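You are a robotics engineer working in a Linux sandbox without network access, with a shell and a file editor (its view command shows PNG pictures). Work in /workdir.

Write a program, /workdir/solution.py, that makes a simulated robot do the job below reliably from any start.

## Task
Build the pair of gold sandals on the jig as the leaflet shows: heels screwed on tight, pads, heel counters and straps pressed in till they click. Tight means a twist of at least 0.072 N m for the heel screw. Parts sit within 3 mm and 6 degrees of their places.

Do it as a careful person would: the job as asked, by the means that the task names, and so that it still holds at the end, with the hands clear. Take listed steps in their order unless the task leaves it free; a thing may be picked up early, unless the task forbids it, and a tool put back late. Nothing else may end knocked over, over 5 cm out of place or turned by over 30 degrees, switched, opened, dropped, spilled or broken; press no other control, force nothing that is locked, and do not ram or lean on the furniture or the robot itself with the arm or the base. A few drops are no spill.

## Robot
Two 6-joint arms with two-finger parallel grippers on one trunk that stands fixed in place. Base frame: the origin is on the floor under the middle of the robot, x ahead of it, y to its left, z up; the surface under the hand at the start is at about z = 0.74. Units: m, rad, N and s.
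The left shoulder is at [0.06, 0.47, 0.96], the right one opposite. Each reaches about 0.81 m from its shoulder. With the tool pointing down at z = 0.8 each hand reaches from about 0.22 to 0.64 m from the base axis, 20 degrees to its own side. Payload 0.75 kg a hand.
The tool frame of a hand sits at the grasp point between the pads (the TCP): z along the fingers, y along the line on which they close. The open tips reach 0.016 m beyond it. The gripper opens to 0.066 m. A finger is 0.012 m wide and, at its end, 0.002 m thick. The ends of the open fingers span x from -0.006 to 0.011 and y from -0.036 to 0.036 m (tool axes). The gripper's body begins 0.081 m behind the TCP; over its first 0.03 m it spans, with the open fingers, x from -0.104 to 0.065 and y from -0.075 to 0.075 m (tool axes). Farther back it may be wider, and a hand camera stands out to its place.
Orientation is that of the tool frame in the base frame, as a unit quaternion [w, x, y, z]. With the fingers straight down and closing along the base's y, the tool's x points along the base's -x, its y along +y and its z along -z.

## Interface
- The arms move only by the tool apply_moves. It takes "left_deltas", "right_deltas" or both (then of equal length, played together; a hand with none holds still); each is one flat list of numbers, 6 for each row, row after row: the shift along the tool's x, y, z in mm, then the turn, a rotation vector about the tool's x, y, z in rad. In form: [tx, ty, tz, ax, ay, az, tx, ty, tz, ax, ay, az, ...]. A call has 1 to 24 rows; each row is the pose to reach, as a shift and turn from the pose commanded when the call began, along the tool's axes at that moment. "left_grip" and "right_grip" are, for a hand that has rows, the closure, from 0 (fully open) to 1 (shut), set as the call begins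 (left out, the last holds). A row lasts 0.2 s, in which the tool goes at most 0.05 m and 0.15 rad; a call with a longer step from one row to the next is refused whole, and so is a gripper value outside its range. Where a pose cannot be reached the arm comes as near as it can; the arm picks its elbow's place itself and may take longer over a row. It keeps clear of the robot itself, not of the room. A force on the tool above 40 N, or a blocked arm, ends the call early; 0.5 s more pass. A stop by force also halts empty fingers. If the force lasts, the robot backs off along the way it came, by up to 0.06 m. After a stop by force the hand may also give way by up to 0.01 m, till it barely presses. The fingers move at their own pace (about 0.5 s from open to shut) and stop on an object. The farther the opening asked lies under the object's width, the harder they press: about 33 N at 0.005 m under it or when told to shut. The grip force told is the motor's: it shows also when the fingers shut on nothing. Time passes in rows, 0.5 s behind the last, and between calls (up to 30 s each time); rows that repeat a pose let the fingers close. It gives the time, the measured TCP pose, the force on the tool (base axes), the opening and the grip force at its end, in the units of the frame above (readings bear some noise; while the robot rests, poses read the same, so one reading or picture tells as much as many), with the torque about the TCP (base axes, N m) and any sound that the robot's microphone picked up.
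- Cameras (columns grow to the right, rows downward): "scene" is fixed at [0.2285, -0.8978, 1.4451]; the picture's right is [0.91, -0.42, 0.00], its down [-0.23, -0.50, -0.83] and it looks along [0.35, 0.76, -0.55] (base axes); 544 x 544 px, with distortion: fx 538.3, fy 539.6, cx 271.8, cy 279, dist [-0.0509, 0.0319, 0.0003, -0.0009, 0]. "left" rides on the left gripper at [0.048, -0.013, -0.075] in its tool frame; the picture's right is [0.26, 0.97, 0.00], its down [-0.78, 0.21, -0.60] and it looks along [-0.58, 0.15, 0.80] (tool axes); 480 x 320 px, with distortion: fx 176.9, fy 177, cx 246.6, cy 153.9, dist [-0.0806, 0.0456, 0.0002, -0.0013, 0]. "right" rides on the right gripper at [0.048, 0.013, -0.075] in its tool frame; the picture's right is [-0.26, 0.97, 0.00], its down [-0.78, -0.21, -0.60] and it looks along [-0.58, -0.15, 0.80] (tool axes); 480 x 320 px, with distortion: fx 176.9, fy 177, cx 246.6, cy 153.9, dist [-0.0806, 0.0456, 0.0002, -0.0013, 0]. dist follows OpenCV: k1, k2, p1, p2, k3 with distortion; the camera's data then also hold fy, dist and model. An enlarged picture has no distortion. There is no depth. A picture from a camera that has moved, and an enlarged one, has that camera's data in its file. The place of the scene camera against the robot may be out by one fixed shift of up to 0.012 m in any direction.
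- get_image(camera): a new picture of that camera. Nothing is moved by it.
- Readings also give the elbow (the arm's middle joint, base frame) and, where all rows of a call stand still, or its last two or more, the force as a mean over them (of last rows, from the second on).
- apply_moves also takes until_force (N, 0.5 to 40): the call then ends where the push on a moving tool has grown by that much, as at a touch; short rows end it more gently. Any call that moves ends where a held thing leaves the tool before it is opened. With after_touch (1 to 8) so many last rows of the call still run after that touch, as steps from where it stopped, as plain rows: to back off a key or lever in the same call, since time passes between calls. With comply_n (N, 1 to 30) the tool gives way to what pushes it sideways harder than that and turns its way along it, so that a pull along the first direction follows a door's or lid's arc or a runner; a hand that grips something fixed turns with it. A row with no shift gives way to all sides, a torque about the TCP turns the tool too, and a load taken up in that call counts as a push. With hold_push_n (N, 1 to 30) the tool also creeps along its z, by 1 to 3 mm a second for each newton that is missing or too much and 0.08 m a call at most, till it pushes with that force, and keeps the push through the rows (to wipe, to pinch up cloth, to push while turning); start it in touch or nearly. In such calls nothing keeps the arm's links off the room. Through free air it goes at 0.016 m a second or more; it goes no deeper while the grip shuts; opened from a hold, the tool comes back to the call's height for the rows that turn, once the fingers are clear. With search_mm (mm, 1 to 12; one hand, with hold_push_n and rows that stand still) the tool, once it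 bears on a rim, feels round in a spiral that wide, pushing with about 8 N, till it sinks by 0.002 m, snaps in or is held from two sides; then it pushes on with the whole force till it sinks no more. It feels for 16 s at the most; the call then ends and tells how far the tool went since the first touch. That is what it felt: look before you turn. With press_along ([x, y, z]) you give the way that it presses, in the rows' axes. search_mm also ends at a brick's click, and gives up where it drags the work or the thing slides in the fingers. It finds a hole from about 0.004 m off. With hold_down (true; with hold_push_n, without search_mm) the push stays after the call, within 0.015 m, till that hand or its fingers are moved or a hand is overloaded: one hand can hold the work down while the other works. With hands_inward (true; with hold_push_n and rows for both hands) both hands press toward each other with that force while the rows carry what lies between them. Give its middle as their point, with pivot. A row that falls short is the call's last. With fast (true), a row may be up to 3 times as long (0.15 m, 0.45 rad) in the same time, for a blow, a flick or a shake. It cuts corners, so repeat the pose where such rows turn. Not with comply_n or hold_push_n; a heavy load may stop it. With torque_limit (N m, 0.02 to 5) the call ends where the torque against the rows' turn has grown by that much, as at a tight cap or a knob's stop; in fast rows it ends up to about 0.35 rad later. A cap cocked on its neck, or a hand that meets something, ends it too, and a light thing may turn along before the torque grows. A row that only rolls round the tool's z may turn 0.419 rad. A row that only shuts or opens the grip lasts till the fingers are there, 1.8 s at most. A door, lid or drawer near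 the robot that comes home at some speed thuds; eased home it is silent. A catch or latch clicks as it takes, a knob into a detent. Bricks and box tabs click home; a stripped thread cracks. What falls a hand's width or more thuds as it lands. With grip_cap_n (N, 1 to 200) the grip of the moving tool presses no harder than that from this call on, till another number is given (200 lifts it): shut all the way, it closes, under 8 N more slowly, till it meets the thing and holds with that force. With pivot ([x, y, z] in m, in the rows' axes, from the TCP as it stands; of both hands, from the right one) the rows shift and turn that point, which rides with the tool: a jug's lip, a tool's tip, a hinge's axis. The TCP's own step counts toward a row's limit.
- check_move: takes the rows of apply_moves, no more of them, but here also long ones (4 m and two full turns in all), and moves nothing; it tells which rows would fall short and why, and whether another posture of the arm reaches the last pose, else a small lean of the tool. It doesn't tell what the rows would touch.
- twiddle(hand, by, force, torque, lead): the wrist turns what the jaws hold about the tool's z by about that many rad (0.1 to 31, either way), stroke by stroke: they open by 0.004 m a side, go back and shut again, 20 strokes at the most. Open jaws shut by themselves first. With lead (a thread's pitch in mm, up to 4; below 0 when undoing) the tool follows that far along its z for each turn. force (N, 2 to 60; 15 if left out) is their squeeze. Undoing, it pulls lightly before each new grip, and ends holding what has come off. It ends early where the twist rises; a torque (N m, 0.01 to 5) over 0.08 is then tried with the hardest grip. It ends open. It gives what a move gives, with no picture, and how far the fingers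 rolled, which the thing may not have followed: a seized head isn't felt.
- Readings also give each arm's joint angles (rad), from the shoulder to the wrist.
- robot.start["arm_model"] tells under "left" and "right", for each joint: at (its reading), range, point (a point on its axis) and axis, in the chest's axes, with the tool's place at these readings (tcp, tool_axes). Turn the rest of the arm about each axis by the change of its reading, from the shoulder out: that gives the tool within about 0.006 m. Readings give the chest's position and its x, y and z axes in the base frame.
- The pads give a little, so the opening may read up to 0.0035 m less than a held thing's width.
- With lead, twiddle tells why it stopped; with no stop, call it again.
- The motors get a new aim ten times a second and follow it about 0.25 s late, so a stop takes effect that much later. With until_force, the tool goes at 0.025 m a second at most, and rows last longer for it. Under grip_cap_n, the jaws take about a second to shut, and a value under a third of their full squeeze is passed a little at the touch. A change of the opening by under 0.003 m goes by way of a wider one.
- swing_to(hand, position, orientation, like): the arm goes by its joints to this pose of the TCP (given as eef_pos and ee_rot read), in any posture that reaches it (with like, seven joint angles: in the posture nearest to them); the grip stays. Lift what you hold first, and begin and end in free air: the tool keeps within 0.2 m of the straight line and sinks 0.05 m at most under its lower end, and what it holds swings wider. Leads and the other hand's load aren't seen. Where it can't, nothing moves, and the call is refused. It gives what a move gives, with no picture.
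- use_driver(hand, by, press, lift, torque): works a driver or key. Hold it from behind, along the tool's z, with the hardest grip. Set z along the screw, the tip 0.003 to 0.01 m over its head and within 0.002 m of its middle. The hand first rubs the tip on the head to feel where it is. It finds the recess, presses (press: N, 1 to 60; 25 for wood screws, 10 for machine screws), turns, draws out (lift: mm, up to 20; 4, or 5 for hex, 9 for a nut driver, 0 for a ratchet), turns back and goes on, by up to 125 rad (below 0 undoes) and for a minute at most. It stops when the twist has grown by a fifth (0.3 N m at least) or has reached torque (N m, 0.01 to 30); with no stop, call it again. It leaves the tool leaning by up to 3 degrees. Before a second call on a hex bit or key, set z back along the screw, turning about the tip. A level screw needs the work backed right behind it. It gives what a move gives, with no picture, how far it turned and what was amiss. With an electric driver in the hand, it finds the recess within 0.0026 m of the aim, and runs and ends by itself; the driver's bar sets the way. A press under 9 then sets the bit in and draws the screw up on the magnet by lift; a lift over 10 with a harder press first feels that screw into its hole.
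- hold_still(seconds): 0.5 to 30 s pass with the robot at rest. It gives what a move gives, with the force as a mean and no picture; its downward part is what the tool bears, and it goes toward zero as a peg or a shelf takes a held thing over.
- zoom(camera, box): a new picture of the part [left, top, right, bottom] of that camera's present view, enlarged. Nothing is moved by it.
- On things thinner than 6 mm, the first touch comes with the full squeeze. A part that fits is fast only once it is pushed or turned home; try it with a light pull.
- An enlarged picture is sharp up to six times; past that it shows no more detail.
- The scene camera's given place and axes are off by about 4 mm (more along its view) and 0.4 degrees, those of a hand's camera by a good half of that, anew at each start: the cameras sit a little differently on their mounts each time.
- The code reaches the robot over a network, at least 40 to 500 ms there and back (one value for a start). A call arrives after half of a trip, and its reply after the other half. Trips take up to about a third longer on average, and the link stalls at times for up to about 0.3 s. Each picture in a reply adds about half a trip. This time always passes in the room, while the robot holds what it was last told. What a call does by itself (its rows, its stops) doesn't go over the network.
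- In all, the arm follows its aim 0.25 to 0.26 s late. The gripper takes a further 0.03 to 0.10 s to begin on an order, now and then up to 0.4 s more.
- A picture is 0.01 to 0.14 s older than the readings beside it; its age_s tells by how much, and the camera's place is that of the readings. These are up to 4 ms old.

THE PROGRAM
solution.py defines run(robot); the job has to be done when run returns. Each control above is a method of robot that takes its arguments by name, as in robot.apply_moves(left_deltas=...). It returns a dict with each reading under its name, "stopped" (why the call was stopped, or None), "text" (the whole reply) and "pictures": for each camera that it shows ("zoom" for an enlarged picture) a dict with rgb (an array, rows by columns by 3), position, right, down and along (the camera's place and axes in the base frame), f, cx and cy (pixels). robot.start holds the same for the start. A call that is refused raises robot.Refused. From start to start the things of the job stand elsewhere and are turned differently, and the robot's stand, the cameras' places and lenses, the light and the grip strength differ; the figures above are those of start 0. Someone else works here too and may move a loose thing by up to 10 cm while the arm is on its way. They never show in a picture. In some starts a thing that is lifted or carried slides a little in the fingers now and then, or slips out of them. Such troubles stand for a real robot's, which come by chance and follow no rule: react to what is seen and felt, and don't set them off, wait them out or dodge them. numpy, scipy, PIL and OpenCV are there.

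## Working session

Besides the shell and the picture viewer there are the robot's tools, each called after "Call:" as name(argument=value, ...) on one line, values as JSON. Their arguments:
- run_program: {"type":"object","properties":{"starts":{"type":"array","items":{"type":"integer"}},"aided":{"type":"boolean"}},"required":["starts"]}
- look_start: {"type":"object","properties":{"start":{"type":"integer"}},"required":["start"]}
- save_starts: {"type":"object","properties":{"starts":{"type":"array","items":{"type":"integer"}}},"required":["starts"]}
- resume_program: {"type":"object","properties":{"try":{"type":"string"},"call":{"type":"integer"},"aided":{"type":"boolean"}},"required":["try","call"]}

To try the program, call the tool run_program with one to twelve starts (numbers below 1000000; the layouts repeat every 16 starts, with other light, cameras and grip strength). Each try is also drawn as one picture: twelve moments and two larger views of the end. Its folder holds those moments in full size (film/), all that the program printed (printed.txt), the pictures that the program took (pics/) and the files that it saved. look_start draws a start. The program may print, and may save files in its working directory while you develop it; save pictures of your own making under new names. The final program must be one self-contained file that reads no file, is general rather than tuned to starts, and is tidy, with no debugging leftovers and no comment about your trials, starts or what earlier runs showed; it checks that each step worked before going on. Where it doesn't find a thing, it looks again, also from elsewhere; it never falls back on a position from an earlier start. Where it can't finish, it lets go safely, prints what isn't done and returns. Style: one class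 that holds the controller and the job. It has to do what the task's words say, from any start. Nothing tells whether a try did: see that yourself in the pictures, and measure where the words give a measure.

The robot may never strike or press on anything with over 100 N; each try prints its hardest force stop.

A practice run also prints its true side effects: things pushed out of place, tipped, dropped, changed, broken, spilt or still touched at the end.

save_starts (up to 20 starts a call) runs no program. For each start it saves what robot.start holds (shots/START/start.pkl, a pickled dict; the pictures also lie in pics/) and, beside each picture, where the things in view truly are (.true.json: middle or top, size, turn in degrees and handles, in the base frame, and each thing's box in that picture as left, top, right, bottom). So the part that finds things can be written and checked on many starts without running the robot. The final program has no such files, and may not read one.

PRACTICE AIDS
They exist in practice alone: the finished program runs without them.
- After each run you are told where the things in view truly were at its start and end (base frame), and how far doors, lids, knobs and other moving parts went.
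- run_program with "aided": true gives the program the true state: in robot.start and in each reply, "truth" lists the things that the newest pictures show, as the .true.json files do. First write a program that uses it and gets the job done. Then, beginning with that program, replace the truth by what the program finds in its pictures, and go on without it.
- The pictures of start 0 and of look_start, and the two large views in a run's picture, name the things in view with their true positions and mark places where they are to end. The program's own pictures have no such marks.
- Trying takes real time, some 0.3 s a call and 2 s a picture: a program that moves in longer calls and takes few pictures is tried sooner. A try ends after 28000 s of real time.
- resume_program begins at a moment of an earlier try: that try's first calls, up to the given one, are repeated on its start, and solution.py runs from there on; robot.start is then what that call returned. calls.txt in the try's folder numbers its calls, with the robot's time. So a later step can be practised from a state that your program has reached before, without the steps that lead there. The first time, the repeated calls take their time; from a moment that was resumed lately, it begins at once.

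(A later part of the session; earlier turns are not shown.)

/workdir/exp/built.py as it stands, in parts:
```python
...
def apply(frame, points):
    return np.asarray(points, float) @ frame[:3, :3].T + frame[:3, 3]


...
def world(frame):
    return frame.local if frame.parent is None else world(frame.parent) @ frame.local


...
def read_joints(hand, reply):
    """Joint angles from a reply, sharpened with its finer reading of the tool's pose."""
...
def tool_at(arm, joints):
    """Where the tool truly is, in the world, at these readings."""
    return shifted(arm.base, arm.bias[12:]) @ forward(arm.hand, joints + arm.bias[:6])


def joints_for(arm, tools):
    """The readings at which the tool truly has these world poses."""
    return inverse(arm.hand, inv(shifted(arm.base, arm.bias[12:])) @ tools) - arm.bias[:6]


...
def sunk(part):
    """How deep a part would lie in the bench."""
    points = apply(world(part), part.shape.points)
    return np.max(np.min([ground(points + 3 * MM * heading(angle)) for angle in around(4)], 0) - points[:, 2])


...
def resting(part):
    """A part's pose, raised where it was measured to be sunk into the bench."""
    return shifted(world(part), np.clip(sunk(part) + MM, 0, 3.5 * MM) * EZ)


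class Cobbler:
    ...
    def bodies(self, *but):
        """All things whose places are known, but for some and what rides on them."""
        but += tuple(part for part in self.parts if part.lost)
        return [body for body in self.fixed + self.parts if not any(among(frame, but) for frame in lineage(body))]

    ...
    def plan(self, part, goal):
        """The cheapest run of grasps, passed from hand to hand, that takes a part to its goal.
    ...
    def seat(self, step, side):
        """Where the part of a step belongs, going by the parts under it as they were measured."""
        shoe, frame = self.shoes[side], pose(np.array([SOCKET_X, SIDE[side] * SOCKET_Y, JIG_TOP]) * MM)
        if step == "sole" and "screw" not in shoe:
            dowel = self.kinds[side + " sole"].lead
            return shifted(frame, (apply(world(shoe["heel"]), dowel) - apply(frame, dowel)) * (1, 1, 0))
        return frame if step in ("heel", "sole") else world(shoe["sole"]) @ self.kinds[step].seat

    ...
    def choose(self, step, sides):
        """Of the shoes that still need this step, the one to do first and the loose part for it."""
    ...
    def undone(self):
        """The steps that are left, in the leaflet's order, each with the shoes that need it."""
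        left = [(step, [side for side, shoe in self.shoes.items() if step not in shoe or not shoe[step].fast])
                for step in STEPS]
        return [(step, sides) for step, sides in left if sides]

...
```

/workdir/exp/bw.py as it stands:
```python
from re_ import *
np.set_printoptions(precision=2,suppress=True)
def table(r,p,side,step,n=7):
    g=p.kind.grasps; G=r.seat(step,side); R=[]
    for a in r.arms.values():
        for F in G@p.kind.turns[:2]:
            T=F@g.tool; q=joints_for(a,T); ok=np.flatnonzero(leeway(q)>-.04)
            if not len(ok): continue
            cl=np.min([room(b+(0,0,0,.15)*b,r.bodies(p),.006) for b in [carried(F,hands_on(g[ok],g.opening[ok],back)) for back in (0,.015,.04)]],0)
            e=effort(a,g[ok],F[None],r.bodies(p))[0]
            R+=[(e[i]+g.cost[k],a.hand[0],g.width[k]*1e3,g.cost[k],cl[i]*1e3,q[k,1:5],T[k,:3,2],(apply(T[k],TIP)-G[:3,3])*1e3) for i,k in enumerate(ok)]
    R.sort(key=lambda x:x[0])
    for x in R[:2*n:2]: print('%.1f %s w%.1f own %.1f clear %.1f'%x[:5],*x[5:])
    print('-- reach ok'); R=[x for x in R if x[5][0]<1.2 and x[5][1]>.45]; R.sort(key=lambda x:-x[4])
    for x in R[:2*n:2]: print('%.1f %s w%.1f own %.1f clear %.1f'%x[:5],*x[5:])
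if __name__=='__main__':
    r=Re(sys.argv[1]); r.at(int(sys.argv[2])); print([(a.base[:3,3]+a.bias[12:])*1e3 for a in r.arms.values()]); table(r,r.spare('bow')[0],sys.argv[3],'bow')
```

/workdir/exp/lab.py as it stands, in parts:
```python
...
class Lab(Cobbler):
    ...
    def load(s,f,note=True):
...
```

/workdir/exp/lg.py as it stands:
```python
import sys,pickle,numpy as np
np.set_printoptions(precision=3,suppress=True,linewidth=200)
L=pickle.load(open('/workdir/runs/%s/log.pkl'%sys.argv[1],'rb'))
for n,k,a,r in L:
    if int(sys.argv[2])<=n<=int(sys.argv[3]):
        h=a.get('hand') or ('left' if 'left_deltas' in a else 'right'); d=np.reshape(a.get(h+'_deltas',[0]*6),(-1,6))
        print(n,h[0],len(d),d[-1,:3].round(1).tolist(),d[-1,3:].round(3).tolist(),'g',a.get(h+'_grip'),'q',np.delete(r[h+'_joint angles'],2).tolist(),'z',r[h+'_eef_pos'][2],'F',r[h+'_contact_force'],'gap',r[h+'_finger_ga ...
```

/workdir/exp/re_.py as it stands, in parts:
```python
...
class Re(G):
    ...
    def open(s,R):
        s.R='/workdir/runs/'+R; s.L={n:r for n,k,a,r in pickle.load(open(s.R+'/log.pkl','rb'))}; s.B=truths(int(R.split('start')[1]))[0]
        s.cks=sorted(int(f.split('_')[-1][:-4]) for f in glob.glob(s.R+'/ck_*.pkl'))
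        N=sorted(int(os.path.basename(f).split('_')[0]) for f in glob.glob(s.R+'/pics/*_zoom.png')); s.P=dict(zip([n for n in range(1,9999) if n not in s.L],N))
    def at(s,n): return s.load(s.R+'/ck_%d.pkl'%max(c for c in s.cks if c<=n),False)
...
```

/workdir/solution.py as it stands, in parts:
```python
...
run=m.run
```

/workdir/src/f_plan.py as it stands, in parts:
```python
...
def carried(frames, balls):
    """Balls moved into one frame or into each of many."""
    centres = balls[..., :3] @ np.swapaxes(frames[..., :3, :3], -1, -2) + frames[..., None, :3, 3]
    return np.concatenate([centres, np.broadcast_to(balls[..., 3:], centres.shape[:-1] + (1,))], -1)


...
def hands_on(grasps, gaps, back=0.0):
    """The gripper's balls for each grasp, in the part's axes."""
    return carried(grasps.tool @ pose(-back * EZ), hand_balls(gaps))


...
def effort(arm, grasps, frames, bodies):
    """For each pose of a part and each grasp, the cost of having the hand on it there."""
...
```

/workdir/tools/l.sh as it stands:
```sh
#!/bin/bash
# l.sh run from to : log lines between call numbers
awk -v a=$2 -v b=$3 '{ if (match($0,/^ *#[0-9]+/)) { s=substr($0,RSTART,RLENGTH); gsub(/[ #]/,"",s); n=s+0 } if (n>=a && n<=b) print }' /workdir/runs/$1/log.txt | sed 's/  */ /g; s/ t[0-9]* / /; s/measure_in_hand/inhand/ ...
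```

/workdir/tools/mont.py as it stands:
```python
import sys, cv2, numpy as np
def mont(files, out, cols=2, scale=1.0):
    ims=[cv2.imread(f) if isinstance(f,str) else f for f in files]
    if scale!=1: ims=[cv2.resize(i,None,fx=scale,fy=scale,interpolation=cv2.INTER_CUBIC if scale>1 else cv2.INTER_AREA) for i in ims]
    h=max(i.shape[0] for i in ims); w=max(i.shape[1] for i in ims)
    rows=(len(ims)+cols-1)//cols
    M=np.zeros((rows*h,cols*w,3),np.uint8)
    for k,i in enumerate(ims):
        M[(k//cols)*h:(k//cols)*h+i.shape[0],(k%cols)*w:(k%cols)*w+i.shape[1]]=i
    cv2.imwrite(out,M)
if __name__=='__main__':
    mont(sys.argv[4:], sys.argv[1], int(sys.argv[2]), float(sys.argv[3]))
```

```bash
cd /workdir/exp; cat pops3.py; cat so.py; cat lab.py | head -70; ls ../runs | cut -c1-3 | uniq -c | tail -12; ../tools/l.sh 060_start69 480 560 160 | head -40
```

```text
import glob,re,os,sys,numpy as np
out=[]
for R in sorted(glob.glob('/workdir/runs/05[5-9]_*')+glob.glob('/workdir/runs/06*')):
    if not os.path.exists(R+'/log.txt') or sys.argv[1:] and sys.argv[1] not in R: continue
    off={};pops={};side=None
    for l in open(R+'/log.txt'):
        m=re.search(r'sits screw (\w+) \[(.*?)\]',l)
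        if m: off[m[1]]=np.array(m[2].split(),float)[:3]
        m=re.search(r"STEP (\w+) \['(\w+)'",l)
        if m: side=m[2] if m[1]=='pad' else (side if m[1]=='counter' else None)
        if side and 'snap' in l: pops.setdefault(side,0)
        if side and 'pop' in l: pops[side]=pops.get(side,0)+1
    out+=[(np.hypot(*off[s][:2]),R[-10:].replace('start',''),s[0],off[s].round(1).tolist(),n) for s,n in pops.items() if s in off]
for o in sorted(out): print('%.1f %s %s %s %s'%(*o[:4],'P'*o[4]))
from re_ import *
import re
r=None
for R in sys.argv[1:]:
    if r is None: r=Re(R)
    else: r.open(R)
    o=[];tr='';t=0;last=None
    for l in open('/workdir/runs/%s/log.txt'%R):
        m=re.match(r'\s+([\d.]+) (\S+) ([\d.]+) \(.*\((\S+), (\d+)\)',l)
        if m: tr='y%.0f'%(float(m[4])+90)
        m=re.match(r'\s+lean (\d+)',l)
        if m: lean=m[1]
        m=re.match(r'#(\d+) t\d+\s+meas find_head (\d)',l)
        if m:
            n=int(m[1]); r.at(n); V=r.last(n,int(m[2])); side=[k for k,v in r.shoes.items() if 'screw' in v and not v['screw'].fast][0]; sh=r.shoes[side]; sc=sh['screw']
            sc.local=pose((0,0,SEAT_TOP*MM+max(RUN_DOWN-4.4*len(o),0)*THREAD))
            if last is not None: sh['sole'].local=last
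            for _ in range(1+(last is None)): Cobbler.measure(r,V,sc,((1.2,1.2,.3),.5),r.marks('screw',side))
            last=sh['sole'].local; o.append('%3.0f,%3.0f'%tuple(sc.local[:2,3]*1e4))
        if 'STEP' in l and o: print(R[-2:],side[0],V[0].arm.hand[0].upper()+lean,'|'.join([o[k] for k in (0,1,2,4,6,7,8,9) if k<len(o)]+[o[-1]]),len(o)-1,tr,flush=True); o=[]; last=None
import os; os.environ['OMP_NUM_THREADS']='1'
from dev import *
from built import *
import built
cv2.setNumThreads(1)
NAMES={'block heel':'heel','heel counter':'counter','wide strap':'wide','bow strap':'bow','heel screw':'screw','heel pad':'pad','left sandal sole':'left sole','right sandal sole':'right sole'}
class Spy:
    def __init__(s,robot): s.r=robot; s.start=robot.start; s.Refused=robot.Refused; s.n=0; s.log=[]; s.last=robot.start; s.truth=robot.start.get('truth',[])
    def __getattr__(s,k):
        def f(**a):
            s.n+=1
            try: r=getattr(s.r,k)(**a)
            except s.Refused as e: pickle.dump((k,a,str(e),s.log[-3:]),open('refused.pkl','wb')); print('REFUSED',k,e); raise
            if 'truth' in r: s.truth=r['truth']
            if k!='zoom':
                s.last=r; s.log.append((s.n,k,a,{x:y for x,y in r.items() if x not in('pictures','truth')}))
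                odd=[l for l in r['text'].split('\n') if not l.startswith(('left_','right_','left joints','right joints','clock','chest','stops so far'))]
                if odd or r['stopped']: print('   #%d %s:'%(s.n,k),' | '.join(odd)[:330])
            return r
        return f
class Fake:
    Refused=ValueError
    def __init__(s,S): s.start=pickle.load(open(f'/workdir/shots/{S}/start.pkl','rb'))
class Lab(Cobbler):
    def __init__(s,robot):
        super().__init__(Spy(robot)); s.ims=[]
    def save(s,tag,**extra):
        class P(pickle.Pickler):
            def persistent_id(_,o): return ids.get(id(o))
        ids={id(v):k for k,v in s.shared().items()}
        P(open('ck_%s.pkl'%tag,'wb')).dump(({k:v for k,v in s.__dict__.items() if not callable(v) and k not in('troubles','robot','kinds','limbs','ims','fixed','table','board','jig','leaflet','driver')}|dict(lf=s.leaflet.local),s.robot.n,s.robot.start['pictures'],extra)); pass
    def shared(s):
        d={}
        for n,k in s.kinds.items(): d['k'+n]=k; d['s'+n]=k.shape
        for i,b in enumerate(s.fixed): d['f%d'%i]=b
        for i,b in enumerate(s.limbs.fingers+[s.limbs.palm,s.limbs.lens,s.limbs.link]): d['l%d'%i]=b
        return d
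    def load(s,f,note=True):
        class U(pickle.Unpickler):
            def persistent_load(_,k): return s.shared()[k]
        d,s.robot.n,s.robot.start['pictures'],extra=U(open(f,'rb')).load(); s.__dict__.update(d)
        for p in s.parts: p.lost=getattr(p,'lost',False)
        for a in s.arms.values(): a.task=getattr(a,'task',None)
        if 'lf' in d: s.leaflet.local,s.leaflet.shape=d['lf'],leaflet_shape(220)
        if note: s.note(s.robot.start)
        return extra
    def from_truth(s,S):
        B,T=truths(S); s.B=B; s.parts=[]
        for a in s.arms.values(): a.base=pose(shoulder_of(a.hand)-B)
        for t in T:
            if t['name'] in NAMES:
                n=NAMES[t['name']]; R=rot(EZ*(t['yaw']+90)*DEG)@rot(-EY*t['tilt']*DEG); F=pose(t['centre']-B-R@s.kinds[n].shape.middle,R)
                if 'sole' in n: F=pose((-.076,SIDE[n.split()[0]]*.18,.009))
                if n=='pad': F[2,3]=.0175
                s.add_part(n,F)
    def tr(s,name): return [(((t['centre']-s.B)*1e3).round().astype(int).tolist(),t['yaw'],t['tilt']) for t in s.robot.truth if NAMES.get(t['name'])==name]
    def show(s,view,targets=()): s.ims.append(draw(view,targets,s.bodies(),spacing=5))
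    def dump(s,cols=3,scale=.75):
        if s.ims: mont(s.ims,'/workdir/tmp/a.png',cols,scale)
        pickle.dump(s.robot.log,open('log.pkl','wb'))
      1 051
      1 052
      1 053
      1 054
      1 055
      1 056
     12 057
     12 058
     12 059
     12 060
      1 061
      1 062
#491 creep 19 (0.0 -0.2 10.7|4)(0.0 -0.0 9.0|5)(-0.0 -0.3 8.8|4)(-0.1 -0.1 7.3|5)(-0.0 -0.2 7.4|5)(-0.4 -0.3 5.9|5)(-0.4 -0.4 6.0|4)(-0.4 -0.5 3.7|4)(-0.5 -0.6 
#496 meas gauge 2 0.90 [-0.2 0.3 -0.3 0.2 -0.1 -0.3]
#496 sits screw right [0.4 0.5 -0.3 0.3 -0.1 -0. ] False ('', '')
#496 STEP screw ['left', 'right']
#504 meas find_head 2 0.82 [-0.1 0.3 -0.8 -0.3 -0.2 -0.1]
 lean 0
#523 creep 17 (-0.4 0.7 1.5|1)(-0.2 0.8 1.3|2)(0.7 0.5 1.0|2)(-0.5 -0.8 -1.2|3)(-0.6 -0.8 -1.1|3)(-0.4 -0.8 -1.2|4)(-0.4 -0.7 -1.2|4)(-0.3 -0.6 -1.2|7)(-0.2 -0.
 off -0.3 -0.5
 4.4 0 8.1 ('', '') ('',)
#532 meas find_head 2 0.78 [-0.1 -0.1 -0.6 -0.1 -0.1 -0.4]
#549 creep 15 (-0.4 -0.5 1.1|3)(-0.7 -0.8 -0.6|1)(-0.9 -0.7 -0.7|2)(-0.9 -0.6 -0.9|2)(-0.9 -0.6 -1.1|4)(-0.7 -0.7 -1.0|6)(0.4 0.2 -1.4|11)(0.5 0.3 -1.4|12)(0.8 
 off -0.1 1.0
 8.8 0 8.1 ('', '') ('',)
#558 meas find_head 2 0.80 [-0. 0. -0.6 -0.1 -0.1 -0.3]
```

```bash
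cd /workdir/exp; cat > tl.py <<'E'
from re_ import *
import re
r=None; out=[]
for R in sorted(glob.glob('/workdir/runs/05[7-9]_*')+glob.glob('/workdir/runs/060*')):
    R=os.path.basename(R)
    try:
        if r is None: r=Re(R)
        else: r.open(R)
    except Exception as e: continue
    rec={};side=None;zs=[];tr=np.nan;n=0;st=''
    for l in open('/workdir/runs/%s/log.txt'%R):
        m=re.match(r'#(\d+) ',l)
        if m: n=int(m[1])
        m=re.match(r'\s+([\d.]+) (\S+) ([\d.]+) \(.*\((\S+), (\d+)\)',l)
        if m: tr=float(m[4])+90
        m=re.match(r'\s+lean (\d+)',l)
        if m: lean=m[1]; n0=n; st=''; zs=[1]
        if 'steady steadying' in l: st='S'
        m=re.search(r'sits screw (\w+) \[(.*?)\]',l)
        if m and zs:
            r.at(n0); zs=[]
            for k,kind,a,rep in pickle.load(open(r.R+'/log.pkl','rb')):
                if n0<k<n and kind=='apply_moves':
                    for h in HANDS:
                        d=a.get(h+'_deltas')
                        if d and d[-1]!=0 and abs(d[5])>.2 and d[5]>0 and not any(d[:5]):
                            A=r.arms[h]; zs.append(tool_at(A,read_joints(h,rep))[:2,2]/DEG); hand=h
            if len(zs)>6: rec[m[1]]=[R[-2:],m[1][0],hand[0].upper()+lean+st,np.mean(zs[:9],0),np.array(m[2].split(),float)[:3],tr,None]
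            zs=[]
        m=re.search(r"STEP (\w+) \['(\w+)'",l)
        if m: side=m[2] if m[1]=='pad' else (side if m[1]=='counter' else None)
        if side in rec and 'snap' in l: rec[side][-1]=rec[side][-1] or 0
        if side in rec and 'pop' in l: rec[side][-1]=(rec[side][-1] or 0)+1
    out+=rec.values()
for o in sorted(out,key=lambda o:o[4][1]): print('%s %s %-4s tilt %5.1f %5.1f  off %4.1f %4.1f yaw %3.0f %s'%(*o[:3],*o[3],*o[4][:2],o[5],'-' if o[6] is None else '.'+'P'*o[6]))
X=np.array([np.r_[o[3],o[4][:2]] for o in out]); print(np.corrcoef(X.T).round(2).tolist())
E
python tl.py
```

```text
52 r R0   tilt   0.2   0.0  off  0.1 -1.4 yaw   2 .
52 l R0   tilt   0.2   0.3  off -0.4 -1.3 yaw   2 .P
53 r R0   tilt   0.1   0.1  off -0.3 -1.3 yaw   1 .P
59 l R3   tilt   1.9   2.1  off  0.2 -1.3 yaw   2 .PPPPP
59 r R0   tilt   0.3  -0.1  off -0.1 -1.3 yaw   1 .
63 r R0   tilt   0.1  -0.1  off -0.2 -1.3 yaw   2 .P
67 r R0   tilt   0.0   0.0  off -0.2 -1.3 yaw nan .PP
69 r R0   tilt   0.1   0.0  off -0.2 -1.3 yaw nan -
69 l R2   tilt   1.6   1.4  off  0.1 -1.3 yaw nan .PPPPPPPPPPPPPP
72 r R0   tilt   0.4   0.1  off -0.2 -1.3 yaw nan .PP
47 l R8S  tilt   5.3   6.1  off  0.4 -1.2 yaw   1 .P
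53 l R2   tilt   1.5   1.4  off -0.2 -1.2 yaw   1 .
70 r R0   tilt   0.3   0.1  off -0.1 -1.2 yaw nan .
79 r R0   tilt   0.1  -0.1  off -0.2 -1.2 yaw nan .
83 l R3   tilt   2.1   2.2  off  0.2 -1.2 yaw nan .
56 l R3   tilt   2.0   2.5  off  0.2 -1.1 yaw   2 .P
56 r R0   tilt   0.3   0.2  off -0.3 -1.1 yaw   2 .PPPP
76 r R3   tilt   2.2   2.3  off  0.1 -1.1 yaw nan .
48 l R3   tilt   2.1   2.2  off -0.4 -1.0 yaw   1 .PP
73 r R0   tilt   0.2  -0.1  off -0.2 -1.0 yaw nan .PPPPPPPP
72 l R3   tilt   2.0   2.4  off  0.4 -0.9 yaw nan .
73 l R0   tilt   0.1  -0.3  off -0.4 -0.9 yaw nan .
78 r R0   tilt   0.4   0.1  off -0.2 -0.8 yaw nan .
71 r R0   tilt   0.0  -0.1  off -0.3 -0.7 yaw nan .
47 r R0   tilt  -0.0  -0.2  off  0.5 -0.6 yaw   0 .
58 r R0   tilt   0.0   0.1  off  0.2 -0.6 yaw   0 .
70 l L0   tilt   0.2  -0.2  off  0.6 -0.6 yaw nan .
50 r R0   tilt   0.2  -0.0  off  0.4 -0.5 yaw   0 .
63 l R8   tilt   5.4   5.8  off  0.4 -0.5 yaw   0 .
67 l R3   tilt   1.8   2.4  off  0.3 -0.5 yaw nan .
50 l R0   tilt   0.1  -0.1  off -0.2 -0.4 yaw   2 .
83 r R0   tilt   0.1  -0.1  off -0.3 -0.4 yaw nan .
49 l L0   tilt   0.3   0.0  off  0.7 -0.1 yaw  -3 .
48 r R0   tilt   0.1   0.0  off  0.1 -0.0 yaw   1 .
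76 l L0   tilt   0.2  -0.2  off -0.1  0.0 yaw nan .P
61 r R0   tilt   0.1  -0.0  off -0.3  0.1 yaw   0 .
58 l R0   tilt  -0.1   0.2  off  0.4  0.2 yaw   1 .
79 l R8   tilt   5.2   6.0  off  0.4  0.4 yaw nan .
71 l R0   tilt   0.0  -0.0  off  0.0  0.4 yaw nan .P
65 r R0   tilt   0.2   0.2  off -0.1  0.5 yaw nan .P
49 r R0   tilt   0.1   0.0  off  0.5  0.5 yaw  -1 .P
78 l R0   tilt   0.2   0.0  off  0.3  0.5 yaw nan .P
61 l L0   tilt   0.4  -0.3  off  0.7  0.6 yaw  -5 .
65 l L0   tilt   0.2  -0.2  off  0.1  0.9 yaw nan .PP
[[1.0, 0.99, 0.31, -0.1], [0.99, 1.0, 0.3, -0.11], [0.31, 0.3, 1.0, 0.4], [-0.1, -0.11, 0.4, 1.0]]
```

```bash
cd /workdir/exp; (timeout 250 python so.py 059_start49 059_start61 060_start65 060_start70 060_start76 059_start58 > ../tmp/s1.txt 2>&1 & timeout 250 python so.py 059_start52 059_start59 060_start69 060_start71 060_start78 059_start48 > ../tmp/s2.txt 2>&1; wait); cat ../tmp/s1.txt ../tmp/s2.txt; for r in 49 61 52 58; do grep -E '^\s+[0-9.]+ \S+ [0-9.]+ \(' ../runs/059_start$r/log.txt | sed -E 's/ +/ /g; s/\(\[[^]]*\],//' | awk '{printf "%s:%s/%s ", $1,$4,$6} END{print ""}' | tr -d ',('; done
```

```text
49 l L0   0, -3|  5,  1| -1, -3| -0,  0|  5, -6|  3, -9|  3, -6|  7, -6|  6, -4 12 y-3
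49 r R0   7,  4| -0, -4|  4,  1| -0, -3|  3, -9|  0, -4|  8, -3|  7,  5|  7,  5 11 y-1
61 r R0  -0, -4|  2,  2|  4, -2| -1, -2| -1, -5|  0,-11|  1, -1| -1, -3| -1,  2 12 y0
61 l L0  -0,  1|  6, -6|  2, -1|  5,  0|  4, -5|  2, -6|  4,  5|  7,  2|  6,  4 12 y-5
65 l L0   1, -6|  4,  1| -1, -2|  1, -0|  5,  1|  1, -3|  6,  1| -1,  3| -1,  6 12 
65 r R0   7,-11| -0, -2|  7, -9|  2, -5|  8, -1|  3, -1| -1,  5|  1,  4|  0,  5 11 
70 r R0   3, -8| -1, -5|  1,  4| -1,  1|  8,  4|  2,  2| -1, -1| -2, -8| -2, -8 11 
70 l L0  -2, -1|  2, -9| -1, -7| -2, -7|  1,-11|  3,-11| -0,-10|  6,-13|  6, -8 12 
76 r R3   3, -3|  6, -0|  6, -7|  6, -2|  7,-13|  3, -5|  6, -8|  3,-11|  3,-11 12 
76 l L0   7,-13|  6, -5|  2, -2| -1,  3| -1, -9| -0,-10|  2, -6| -0, -4| -2, -3 13 
58 r R0  -1,  5|  5, -3|  3,  7|  6,  8|  8,  2|  1,  5| -1,  0|  4, -5|  4, -4 11 y0
58 l R0  -1,  2| -0, -5| -1, -3|  1, -3|  0, -4| -1, -6|  7, -7|  5,  1|  5,  2 11 y1
52 l R0   4, -2| -2,  5|  1,  1| -2,  1|  1, -4|  6,-10|  3, -5| -3,-10| -1,-11 12 y2
52 r R0   3, -7|  4, -8|  5, -6|  7, -9|  7,-10|  6,-11|  5, -8|  2,-12|  2,-11 11 y2
59 l R3   6, -8| -2, -5|  6,-10|  5, -3|  6, -4| -1, -5|  3, -4|  3,-10|  3,-10 11 y2
59 r R0   1,  0| -2, -8| -2, -6|  6, -4| -2, -7| -2, -5| -2, -6| -1, -9| -1, -8 11 y1
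69 r R0   5,  2| -2, -1|  4, -7| -2, -7| -0, -9| -2, -9| -3, -6| -2,-11| -3,-11 12 
69 l R2   5, -0|  5, -8| -2, -4|  0, -6|  7,-12|  6, -2| -2, -4|  2,-12|  2,-11 11 
71 r R0   4, -5|  4,  4| -3, -2| -3, -4|  2, -4|  1, -1|  0,  3| -2, -5| -3, -5 11 
71 l R0  -2, -7| -1, -7|  6, -6|  6, -9|  1, -3|  4, -7|  4,  1|  0,  5|  1,  5 12 
78 l R0   5, -6|  0, -1| -1, -6|  3,-10|  2, -8|  3, -5|  4,  4|  5,  5|  4,  5 11 
78 r R0   6,  3|  3, -3|  4,-10|  6, -9|  2, -9|  9, -9|  5, -1| -2, -6| -2, -5 12 
48 r R0   0, -7| -3, -8|  4, -9| -1,-11|  0, -1|  1, -5|  6, -2| -1,-11|  2,  1 12 y1
48 l R3  -2, -5|  2, -7|  6, -6|  6, -8|  5, -3|  7, -1|  6, -0|  6, -4| -2,-10 12 y1
4.4:-92.0/-93.0 8.8:18.0/-93.0 13.2:128.0/-93.0 17.6:-122.0/-93.0 22.0:-10.0/-92.0 26.4:102.0/-92.0 30.8:-147.0/-92.0 35.2:-37.0/-93.0 39.5:94.0/-93.0 40.4:93.0/-93.0 41.2:76.0/-93.0 42.1:76.0/-93.0 4.4:-64.0/-90.0 8.8:43.0/-92.0 13.2:155.0/-90.0 17.6:-87.0/-89.0 22.0:23.0/-89.0 26.4:132.0/-91.0 30.8:-116.0/-89.0 35.2:-9.0/-91.0 39.5:120.0/-91.0 40.4:119.0/-91.0 41.2:110.0/-91.0 
4.4:82.0/-92.0 8.8:-168.0/-90.0 8.8:-168.0/-90.0 13.2:-58.0/-90.0 17.6:58.0/-89.0 22.0:165.0/-88.0 26.4:-82.0/-89.0 30.8:30.0/-89.0 35.2:138.0/-90.0 39.5:-84.0/-90.0 40.4:-84.0/-90.0 41.2:-95.0/-90.0 4.4:-67.0/-91.0 8.8:44.0/-93.0 13.2:154.0/-93.0 17.6:-97.0/-93.0 22.0:14.0/-94.0 26.4:124.0/-94.0 30.8:-128.0/-94.0 35.2:-14.0/-96.0 39.5:130.0/-95.0 40.4:116.0/-95.0 41.2:104.0/-95.0 42.1:97.0/-95.0 
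4.4:169.0/-91.0 8.8:-79.0/-90.0 13.2:35.0/-89.0 17.6:150.0/-89.0 22.0:-94.0/-90.0 26.4:19.0/-88.0 30.8:134.0/-88.0 35.2:-116.0/-88.0 39.5:30.0/-88.0 40.4:4.0/-88.0 41.2:3.0/-88.0 42.1:3.0/-88.0 4.4:79.0/-88.0 8.8:-168.0/-88.0 13.2:-58.0/-89.0 17.6:54.0/-89.0 22.0:174.0/-88.0 26.4:-76.0/-89.0 30.8:33.0/-89.0 35.2:146.0/-89.0 39.5:-72.0/-88.0 40.4:-87.0/-88.0 41.2:-94.0/-88.0 
4.4:81.0/-91.0 8.8:-170.0/-92.0 13.2:-62.0/-93.0 17.6:48.0/-93.0 22.0:158.0/-93.0 26.4:-90.0/-93.0 30.8:20.0/-92.0 35.2:131.0/-91.0 39.5:-71.0/-90.0 40.4:-85.0/-90.0 41.2:-89.0/-90.0 4.4:-43.0/-90.0 8.8:70.0/-89.0 13.2:180.0/-90.0 17.6:-71.0/-89.0 22.0:40.0/-88.0 26.4:152.0/-88.0 30.8:-101.0/-89.0 35.2:11.0/-89.0 39.5:148.0/-89.0 40.4:134.0/-89.0 41.2:123.0/-89.0 
```

```bash
cd /workdir/exp; cat > yw.py <<'E'
import glob,re,pickle,os,sys
for R in sorted(sum((glob.glob('/workdir/runs/%s_*'%p) for p in sys.argv[1:]),[])):
    try: L=pickle.load(open(R+'/log.pkl','rb'))
    except Exception: continue
    rolls={k:h for k,kind,a,rep in L if kind=='apply_moves' for h in ('left','right') if (d:=a.get(h+'_deltas')) and d[5]>.2 and not any(d[:5])}
    ys=[];n=0;o=[]
    for l in open(R+'/log.txt'):
        m=re.match(r'#(\d+) ',l)
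        if m: n=int(m[1])
        m=re.match(r'\s+([\d.]+) (\S+) ([\d.]+) \(.*\((\S+), (\d+)\)',l)
        if m: ys.append('%.0f'%(float(m[4])+90))
        if 'STEP' in l and ys: o.append(rolls[max(k for k in rolls if k<n)][0].upper()+' '+','.join(ys[0:9:2]+ys[-1:])); ys=[]
    print(R[-11:],' | '.join(o))
E
python yw.py 057 058 059; grep -n "JOINT_LOW\|JOINT_HIGH" ../src/e_arm.py | head -3; ../tools/l.sh 060_start67 1545 1580 230; echo; ../tools/l.sh 060_start83 1385 1400 230; echo; ../tools/l.sh 060_start83 1455 1485 230
```

```text
057_start28 
057_start30 
057_start31 
057_start32 
057_start33 
057_start34 
057_start35 
057_start37 
057_start39 
057_start40 
057_start41 
057_start43 
058_start28 R -1,0,3,2,2,2 | L -1,-1,-1,-2,-2,-3
058_start30 R 0,-1,1,3,1,2 | R 1,2,1,1,0,-1
058_start31 R 0,-2,-4,-7,-9,-13
058_start32 R 1,1,0,2,2,2
058_start33 L -1,-3,-3,-3,-1,-1 | R 1,0,2,2,0,0
058_start34 R 0,0,-1,-3,-1,-1
058_start35 
058_start37 R 1,2,1,1,2,2
058_start39 R -1,-1,-3,-2,-3,-3 | R 2,1,1,1,1,1
058_start40 R -4,-2,1,2,0,0
058_start41 R -1,0,1,1,1,1 | R 2,1,-1,0,-3,-3
058_start43 R 0,0,1,1,0,0 | R -9,-16,-15,-13,-14,-14 | R -14,-14,-14
059_start47 R 1,1,1,1,1,1 | R 1,-1,-1,-1,0,0
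059_start48 R 1,1,1,0,2,1 | R 0,1,1,1,0,1
059_start49 L -3,-3,-2,-2,-3,-3 | R 0,0,1,1,-1,-1
059_start50 R 0,1,2,2,0,0 | R 1,1,1,1,2,2
059_start51 
059_start52 R -1,1,0,2,2,2 | R 2,1,2,1,2,2
059_start53 R 2,2,2,1,1,1 | R 0,2,1,1,1,1
059_start56 R 0,1,1,2,1,2 | R 2,2,2,2,2,2
059_start58 R -1,-3,-3,-2,0,0 | R 0,0,2,1,1,1
059_start59 R 1,1,1,1,2,2 | R 1,1,-1,2,1,1
059_start61 R -2,0,1,1,0,0 | L -1,-3,-4,-4,-5,-5
059_start63 R -1,0,0,1,0,0 | R 2,1,2,1,2,2
10:JOINT_LOW = np.array([-1.4, -0.9, 0.4, -2.6, 0.22, -2.95])
11:JOINT_HIGH = np.array([1.5, 1.21, 2.75, 2.6, 2.05, 2.95])
61:    return np.minimum(joints - JOINT_LOW, JOINT_HIGH - joints).min(-1)
 #1558 apply_moves: heard: snap
#1558 creep 22 (-0.4 0.3 4.8|2)(-0.5 0.5 4.5|2)(-0.2 0.6 4.3|3)(0.1 0.4 3.3|2)(0.2 0.4 3.0|3)(-0.0 0.5 1.3|2)(0.3 0.6 0.4|4)(0.3 0.7 0.3|5)(0.6 0.2 -0.6|4)
#1559 push 3.5 [-0.1 -0.2 -0.1] [1.7, 3.4, 8.1]
#1562 STEP bow ['left', 'right']
#1562 plan bow 5.5 l11/t46
#1562 plan bow 0.9 r56/t23
#1562 plan bow 2.3 r12/t35
#1562 plan bow 4.4 l13/t90>r56/t23
#1562 plan bow 5.5 l11/t46
#1564 meas close_in 1 0.67 [-2.5 -0.1 -0.7 0. -7.3 2.9]
 #1572 apply_moves: stopped in row 6 (left hand): the force on the tool passed its limit at 42 N (the readings are from after the stop); the commanded pose is now the measured one
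#1572 pinch left bow gap 21.0 of 10.8 0.0 [3.7 -2.5 -3.2]
Mishap: stopped in row 6 (left hand): the force on the tool passed its limit at 42 N (the readings are from after the stop); the commanded pose is now the measured one
#1572 MISHAP ['advance', 'advance', 'fetch', 'pick', 'pinch_part', 'pinch_part', 'settle', 'follow', 'send', 'play']

 #1395 apply_moves: heard: snap
#1395 creep 15 (-0.5 0.2 6.3|3)(-0.8 0.2 4.3|3)(-0.9 0.5 3.3|3)(-0.9 0.8 2.9|2)(-0.8 0.9 2.4|2)(-0.8 0.2 1.3|2)(-0.7 0.2 1.0|2)(-0.7 0.5 0.4|4)(0.4 1.3 -0.1|6)
#1396 push 3.5 [-0.3 -0.5 -0.3] [12.0, 9.9, 8.1]
 #1397 apply_moves: right hand out of reach, approached as far as the arm can: row 1 (row 1: the arm can't take that pose from this posture; short by 0.0 m and 0.052 rad)
Mishap: the right arm fell short
#1397 MISHAP ['advance', 'advance', 'insert', 'grip', 'send', 'play']

#1470 creep 20 (-0.2 2.0 5.7|5)(-0.1 1.6 5.7|8)(0.1 -0.9 4.0|2)(-0.1 -1.3 2.1|3)(-0.2 -1.4 1.7|2)(-0.2 -1.4 1.5|2)(-0.3 -1.4 0.5|2)(-0.1 -1.3 0.5|4)(0.1 -1.3 0.3|4)
 #1471 apply_moves: heard: snap
#1471 push 2 [-0.2 -0.2 -0.5] [3.3, 3.9, 0.0]
#1472 push 3.5 [-0.1 0.2 -0.1] [2.2, 3.3, 4.3]
#1475 STEP bow ['left', 'right']
#1475 plan bow 5.4 l11/t46
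#1475 plan bow 0.9 r56/t23
#1475 plan bow 2.4 r12/t35
#1475 plan bow 4.4 l13/t90>r56/t23
#1475 plan bow 5.4 l11/t46
#1477 meas close_in 1 0.82 [-1.4 -0.3 -0.7 -0.8 -3.5 3.8]
 #1480 apply_moves: stopped in row 5 (left hand): the force on the tool passed its limit at 55 N (the readings are from after the stop); the commanded pose is now the measured one
#1480 pinch left bow gap 20.4 of 10.8 0.0 [0.1 -13.3 -6.7]
Mishap: stopped in row 5 (left hand): the force on the tool passed its limit at 55 N (the readings are from after the stop); the commanded pose is now the measured one
#1480 MISHAP ['advance', 'advance', 'fetch', 'pick', 'pinch_part', 'pinch_part', 'glide', 'follow', 'send', 'play']
```

```bash
cd /workdir/exp; ../tools/l.sh 060_start67 1573 1640 200 | grep -v creep | head -30; echo; ../tools/l.sh 060_start83 1481 1560 200 | grep -v creep| head -24; python lg.py 060_start83 1476 1481; cat > b83.py <<'E'
from bw import *
r=Re('060_start83')
for R,n in (('060_start83',1475),('060_start67',1562)):
    r.open(R); r.at(n); side,p=r.choose('bow',['left','right']); c,run=r.plan(p,r.seat('bow',side)); a,g,f=run[0]; T=world(p)@g.tool[0]
    print(side,'part',world(p)[:3,3]*1e3,world(p)[:3,:3].T,'sunk',sunk(p)*1e3); print('tip',apply(T,TIP)*1e3,'axes',T[:3,:3].T,'q',joints_for(a,T),'in part',apply(g.tool[0],TIP)*1e3,g.cost,effort(a,g,resting(p)[None],r.bodies(p)))
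    b=carried(world(p),hands_on(g,g.opening))[0]; k=np.argsort(b[:,2]-b[:,3])[:3]; print(b[k]*1e3,k,len(b))
E
python b83.py | grep -v plan; cd ..; python tools/mont.py tmp/m.png 2 1.0 runs/060_start83/v/1477_bow.jpg runs/060_start67/v/1564_bow.jpg
```

```text
#1583 meas look_over 2 0.77 [-0.8 -0.1 1.6 -0.5 0.2 0.3]
#1583 over left [-0.7 1. 1.6 -0.3 0.1 -0.6] True ('', '')
#1589 meas look_over 2 0.90 [0.2 0.6 -0.5 0.4 -0.1 -0.2]
#1589 over right [0.7 0.5 -0.1 0.1 -0.1 -0.2] True ('', '')
#1589 STEP bow ['left', 'right']
#1589 plan bow 5.9 l5/t81>r12/t35
#1589 plan bow 0.9 r56/t23
#1589 plan bow 2.4 r12/t35
#1589 plan bow 4.5 l13/t90>r56/t23
#1589 plan bow 5.9 l5/t81>r12/t35
#1592 meas close_in 1 0.88 [0.9 -0.8 -0.5 -0.1 -1.6 1.7]
#1598 pinch left bow gap 3.3 of 5.0 32.9 [0.5 -1.7 0.2]
#1601 meas inhand 1 0.89 [-1.2 3.5 0.3 -0.1 3.1 -6.9]
#1601 plan bow 4.9 l3/t84>r12/t35
#1604 meas inhand 1 0.87 [-0.2 -0.4 0.2 -0.8 0.1 -0.5]
#1606 meas close_in 1 0.95 [0. 0.2 -1. 0.5 -0.7 -0.2]
#1613 pinch right bow gap 11.2 of 11.7 32.8 [-0. 1.2 0.4]
#1618 meas inhand 1 0.95 [-0.3 -0.4 -0.1 -0.5 0. -0.5]
#1620 meas inhand 1 0.92 [-0. 0.1 -0.1 0.4 0.1 -0.2]
#1624 meas gauge 2 0.91 [-1.2 1. 0.6 -0.2 0.1 -0. ]
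#1627 meas gauge 2 0.89 [0.4 -0.2 -1.1 -0. -0.3 -0. ]
#1630 meas gauge 2 0.92 [-0.1 0.3 1. 0.1 0.2 -0.1]

#1489 meas look_over 2 0.92 [-0.5 -0.2 -0.3 -0.4 0.1 0.3]
#1489 over left [0.2 0.6 0.1 -0.1 0. -0.4] True ('', '')
#1493 meas look_over 2 0.91 [-0.6 0.3 -0.3 0.1 -0. -0.5]
#1493 over right [0.1 -0.2 -0.3 0. -0. -0.5] True ('', '')
#1493 STEP bow ['left', 'right']
#1493 plan bow 6.0 l5/t81>r12/t35
#1493 plan bow 0.9 r56/t23
#1493 plan bow 2.5 r12/t35
#1493 plan bow 4.4 l13/t90>r56/t23
#1493 plan bow 6.0 l5/t81>r12/t35
#1496 meas close_in 1 0.90 [0.6 -0.7 -0.4 -0.1 -0.6 0.5]
#1502 pinch left bow gap 3.5 of 5.0 33.1 [0.2 0.6 -0.8]
#1505 meas inhand 1 0.90 [-0.2 0.6 0.4 0.4 2.7 -3.9]
#1505 plan bow 5.0 l4/t82>r12/t35
#1508 meas inhand 1 0.90 [-0.1 -0.1 0.2 -0.5 -0.2 -0. ]
#1510 meas close_in 1 0.95 [0.9 -0.6 -0.8 0.4 -0.6 0. ]
#1518 pinch right bow gap 11.7 of 11.7 33.3 [-0.8 -0.6 0.3]
#1523 meas inhand 1 0.92 [-0.5 -0.4 0.3 -2. 1.2 -1.1]
#1525 meas inhand 1 0.93 [-1.3 0.4 0. -0.5 2.5 2.2]
#1529 meas gauge 2 0.90 [-1.3 1.1 0.1 0.3 0.5 0.1]
#1532 meas gauge 2 0.91 [-0.1 -0.1 0.1 -0.1 -0.1 0.1]
#1560 meas gauge 2 0.88 [-0.7 -0.5 0.4 0.5 -0.1 1.3]
#1560 sits bow left [-0. -0.1 1. 0.3 -0.3 1. ] False ('', '')
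#1560 STEP bow ['left', 'right']
1476 l 19 [288.2, -118.5, -114.1] [0.134, -0.097, -1.337] g 0.7004690274361566 q [0.387, 0.539, 2.564, 2.114, 0.969, -1.508] z 0.7772 F [0.4, -0.6, -0.2] gap 0.0204
1478 l 7 [7.9, 0.9, 26.7] [0.028, -0.08, 0.011] g None q [0.517, 0.641, 2.559, 2.381, 1.056, -1.653] z 0.7601 F [-0.2, 0.5, -3.6] gap 0.0204
1479 l 6 [0.1, -0.7, 4.1] [0.001, -0.0, 0.001] g None q [0.539, 0.642, 2.553, 2.403, 1.049, -1.649] z 0.7586 F [2.0, 0.9, -1.2] gap 0.0204
1480 l 8 [0.2, -1.8, 15.5] [0.001, 0.0, -0.0] g None q [0.55, 0.642, 2.552, 2.436, 1.047, -1.642] z 0.7581 F [0.8, 0.0, 0.8] gap 0.0204
1481 l 3 [0.0, 0.0, 0.0] [0.0, 0.0, 0.0] g 0.7004690274361566 q [0.55, 0.642, 2.552, 2.436, 1.047, -1.648] z 0.7582 F [0.3, 1.2, 1.3] gap 0.0204
left part [-179.35  207.85   11.88] [[-0.21 -0.17  0.96]
 [ 0.78 -0.63  0.06]
 [ 0.6   0.76  0.26]] sunk -0.5949109477122217
tip [-191.43  228.87   11.24] axes [[-0.99 -0.13 -0.04]
 [-0.04  0.52 -0.85]
 [ 0.13 -0.84 -0.52]] q [ 0.52  0.65  2.46  2.25  0.97 -1.51] in part [ -1.57 -22.62   8.62] [1.44] [[2.22]]
[[-196.27  235.31    2.      1.43]
 [-194.11  235.59    2.08    1.43]
 [-191.94  235.87    2.16    1.43]] [4 3 2] 109
left part [-178.62  207.51   10.63] [[-0.21 -0.17  0.96]
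 [ 0.78 -0.63  0.06]
 [ 0.6   0.76  0.26]] sunk 0.6143908493197805
tip [-190.69  228.53    9.99] axes [[-0.99 -0.13 -0.04]
 [-0.04  0.53 -0.85]
 [ 0.13 -0.84 -0.52]] q [ 0.52  0.65  2.46  2.25  0.97 -1.52] in part [ -1.57 -22.62   8.62] [1.44] [[2.24]]
[[-195.5   234.98    0.74    1.43]
 [-193.34  235.27    0.83    1.43]
 [-191.18  235.55    0.91    1.43]] [4 3 2] 109
```

View /workdir/tmp/m.png

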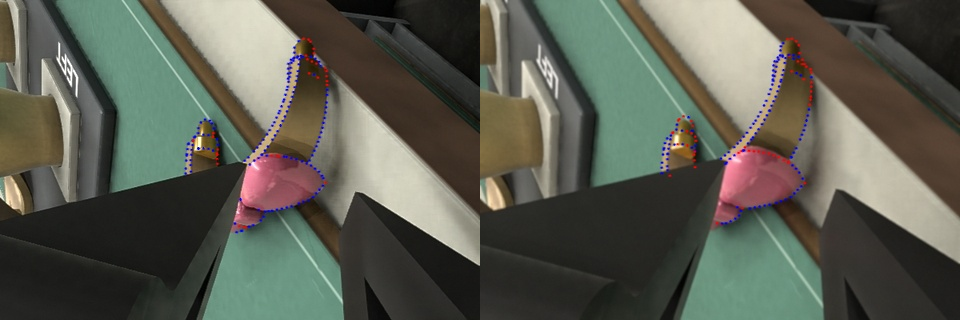

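```bash
cd /workdir; grep -n -B7 -A1 "Mishap" runs/060_start79/log.txt | sed 's/  */ /g' | cut -c1-170 | grep -v creep; for r in 65 67 70 71 72 73 76 78 83; do echo "== $r: $(grep Mishap: runs/060_start$r/log.txt | cut -c9-70 | sort | uniq -c | tr '\n' ';' | sed 's/  */ /g')"; done
```

```text
262-#1325 t1820 plan wide 2.5 l18/t36
263-#1325 t1820 plan wide 7.9 r4/t90>l19/t56>r21/t45
264-#1325 t1820 plan wide 5.6 r4/t90>l19/t46
265-#1325 t1820 plan wide 4.9 l15/t23>r21/t45
266-#1325 t1820 plan wide 2.5 l18/t36
267-#1328 t1848 meas close_in 1 0.93 [ 0.4 0.3 -0. -0.2 -0.1 0. ]
268-#1335 t1862 pinch left wide gap 27.2 of 18.3 0.1 [ 22.6 9.6 -39.4]
269:Mishap: the fingers missed the wide
270-#1335 t1862 MISHAP ['advance', 'advance', 'fetch', 'pick', 'pinch_part', 'pinch_part']
--
317-#1490 t2157 plan bow 5.5 l12/t47
318-#1490 t2157 plan bow 2.1 r56/t34
319-#1490 t2157 plan bow 7.9 r10/t23>l11/t57
320-#1490 t2157 plan bow 5.7 l11/t45>r12/t35
321-#1490 t2157 plan bow 5.5 l12/t47
322-#1492 t2170 meas close_in 1 0.87 [-0.9 0.4 -0.1 -0.5 0.2 0.3]
323-#1503 t2190 pinch left bow gap 20.8 of 11.5 0.0 [ 25.9 23.3 -34.6]
324:Mishap: the fingers missed the bow
325-#1503 t2190 MISHAP ['advance', 'advance', 'fetch', 'pick', 'pinch_part', 'pinch_part']
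== 65:  1 stopped in row 14 (right hand): the held thing left the tool; ; 1 the pad has not clicked in;
== 67:  1 stopped in row 6 (left hand): the force on the tool passed its; 1 stopped in row 8 (right hand): the held thing left the tool; t; 1 the left sole is not where it was; 1 the pad has not clicked in;
== 70: 
== 71:  1 stopped in row 7 (right hand): the held thing left the tool; t; 1 the right sole is not where it was;
== 72:  1 the pad has not clicked in;
== 73:  7 the pad has not clicked in;
== 76: 
== 78:  1 stopped in row 9 (right hand): the held thing left the tool; t; 1 the screw is not where it was;
== 83:  1 stopped in row 12 (left hand): the held thing left the tool; t; 1 stopped in row 5 (left hand): the force on the tool passed its; 1 the left sole does not sit right; 1 the right arm fell short;
```

```bash
cd /workdir/exp; python lg.py 060_start79 1329 1333; python lg.py 060_start79 1493 1501; cat > b79.py <<'E'
from bw import *
r=Re('060_start79')
for st,n in (('wide',1325),('bow',1490)):
    r.at(n); side,p=r.choose(st,r.undone()[0][1]); c,run=r.plan(p,r.seat(st,side)); a,g,f=run[0]; T=world(p)@g.tool[0]
    print(side,'part',world(p)[:3,3]*1e3,world(p)[:3,:3].T.tolist() and world(p)[:3,2],world(p)[:3,0]); print('tip',apply(T,TIP)*1e3,'y',g.tool[0,:3,1],'z',T[:3,2],'in part',apply(g.tool[0],TIP)*1e3,g.cost,effort(a,g,resting(p)[None],r.bodies(p)))
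E
python b79.py | grep -v plan; ../tools/l.sh 060_start79 1336 1400 150 | grep "plan\|pinch" | tail -5;  ../tools/l.sh 060_start79 1504 1600 150 | grep "plan\|pinch" | tail -7; cd ..; python tools/mont.py tmp/m.png 2 1.0 runs/060_start79/v/1328_wide.jpg runs/060_start79/v/1492_bow.jpg
```

```text
1329 l 7 [0.7, 0.6, 24.9] [0.002, -0.002, -0.001] g None q [0.246, 0.705, 1.536, -0.862, 0.475, 0.857] z 0.8062 F [3.1, -1.8, -0.1] gap 0.0269
1330 l 6 [0.3, 0.4, 3.9] [-0.001, -0.001, -0.002] g None q [0.243, 0.716, 1.532, -0.86, 0.473, 0.857] z 0.8018 F [-2.1, 0.9, -0.7] gap 0.0269
1331 l 8 [-0.1, 0.4, 15.0] [0.001, 0.001, 0.002] g None q [0.23, 0.761, 1.487, -0.853, 0.466, 0.841] z 0.7902 F [2.2, 0.3, -1.2] gap 0.0269
1332 l 5 [0.0, 0.0, 0.0] [0.0, 0.0, 0.0] g 1.0 q [0.23, 0.761, 1.489, -0.864, 0.464, 0.853] z 0.7909 F [3.7, -0.7, -0.4] gap 0.0033
1333 l 3 [0.0, 0.0, 0.0] [0.0, 0.0, 0.0] g 0.585980089799498 q [0.23, 0.761, 1.489, -0.873, 0.464, 0.864] z 0.7913 F [4.5, -1.4, -1.8] gap 0.0272
1493 l 7 [1.3, 1.6, 24.7] [0.001, 0.007, -0.005] g None q [0.78, 1.052, 0.944, -0.923, 1.18, 1.487] z 0.7997 F [-3.3, 3.8, 0.2] gap 0.0209
1494 l 6 [0.4, 0.2, 4.0] [0.001, -0.0, -0.001] g None q [0.775, 1.056, 0.944, -0.92, 1.169, 1.489] z 0.797 F [2.3, -2.8, -1.1] gap 0.0209
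1495 l 3 [-0.2, 0.0, 0.0] [0.001, -0.001, 0.0] g None q [0.775, 1.056, 0.944, -0.927, 1.169, 1.491] z 0.7978 F [3.7, -2.1, -0.2] gap 0.0209
1496 l 9 [-0.1, 0.7, 15.3] [-0.002, 0.0, 0.002] g None q [0.754, 1.086, 0.92, -0.927, 1.155, 1.477] z 0.7871 F [-2.9, 3.1, -1.2] gap 0.0209
1497 l 3 [0.7, -0.3, 0.7] [0.001, -0.0, -0.003] g None q [0.754, 1.086, 0.92, -0.923, 1.152, 1.475] z 0.7869 F [-3.6, 4.0, -0.4] gap 0.0209
1498 l 3 [-0.0, 0.1, 0.0] [0.0, 0.0, 0.001] g None q [0.754, 1.087, 0.92, -0.929, 1.155, 1.484] z 0.7871 F [1.3, -0.6, -1.6] gap 0.0209
1499 l 3 [0.5, -0.2, -0.3] [0.0, 0.0, 0.001] g None q [0.754, 1.087, 0.92, -0.927, 1.154, 1.48] z 0.7868 F [3.8, -4.5, -1.4] gap 0.0209
1500 l 5 [0.0, 0.0, 0.0] [0.0, 0.0, 0.0] g 1.0 q [0.754, 1.086, 0.92, -0.925, 1.154, 1.48] z 0.7871 F [-2.0, 0.9, -0.8] gap 0.0
1501 l 3 [0.0, 0.0, 0.0] [0.0, 0.0, 0.0] g 0.6893184999607193 q [0.754, 1.086, 0.918, -0.923, 1.154, 1.478] z 0.7872 F [-1.9, 1.5, -0.4] gap 0.0208
left part [136.68 469.78   7.33] [-0. -0.  1.] [0.32 0.95 0.  ]
tip [113.63 479.16  32.04] y [0.9  0.37 0.24] z [ 0.54  0.23 -0.81] in part [ 1.58 24.78 24.77] [1.47] [[0.42]]
left part [ 81.61 250.15  15.63] [0. 0. 1.] [ 0.08 -1.    0.  ]
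tip [ 60.57 250.23  27.65] y [-0.9  -0.37  0.24] z [ 0.56  0.47 -0.69] in part [ -1.69 -20.98  11.99] [1.4] [[1.14]]
#1352 plan wide 4.7 l4/t99>r17/t34
#1352 plan wide 5.6 r4/t90>l19/t46
#1360 pinch right wide gap 3.2 of 4.0 33.2 [0.4 -0.7 -0.7]
#1363 plan wide 5.0 r3/t90>l19/t46
#1375 pinch left wide gap 18.8 of 19.0 32.7 [0.3 0.5 0.7]
#1520 plan bow 5.6 l13/t90>r56/t34
#1520 plan bow 11.2 l5/t99>r11/t34>l11/t57
#1529 pinch left bow gap 3.4 of 5.0 32.1 [0.3 0.9 -1.1]
#1532 plan bow 10.0 l4/t100>r11/t34>l11/t57
#1541 pinch right bow gap 11.4 of 11.2 33.0 [-0.1 0.3 0.4]
#1546 plan bow 6.6 r11/t35>l11/t57
#1561 pinch left bow gap 10.8 of 10.8 32.8 [1.2 -0.2 0.5]
```

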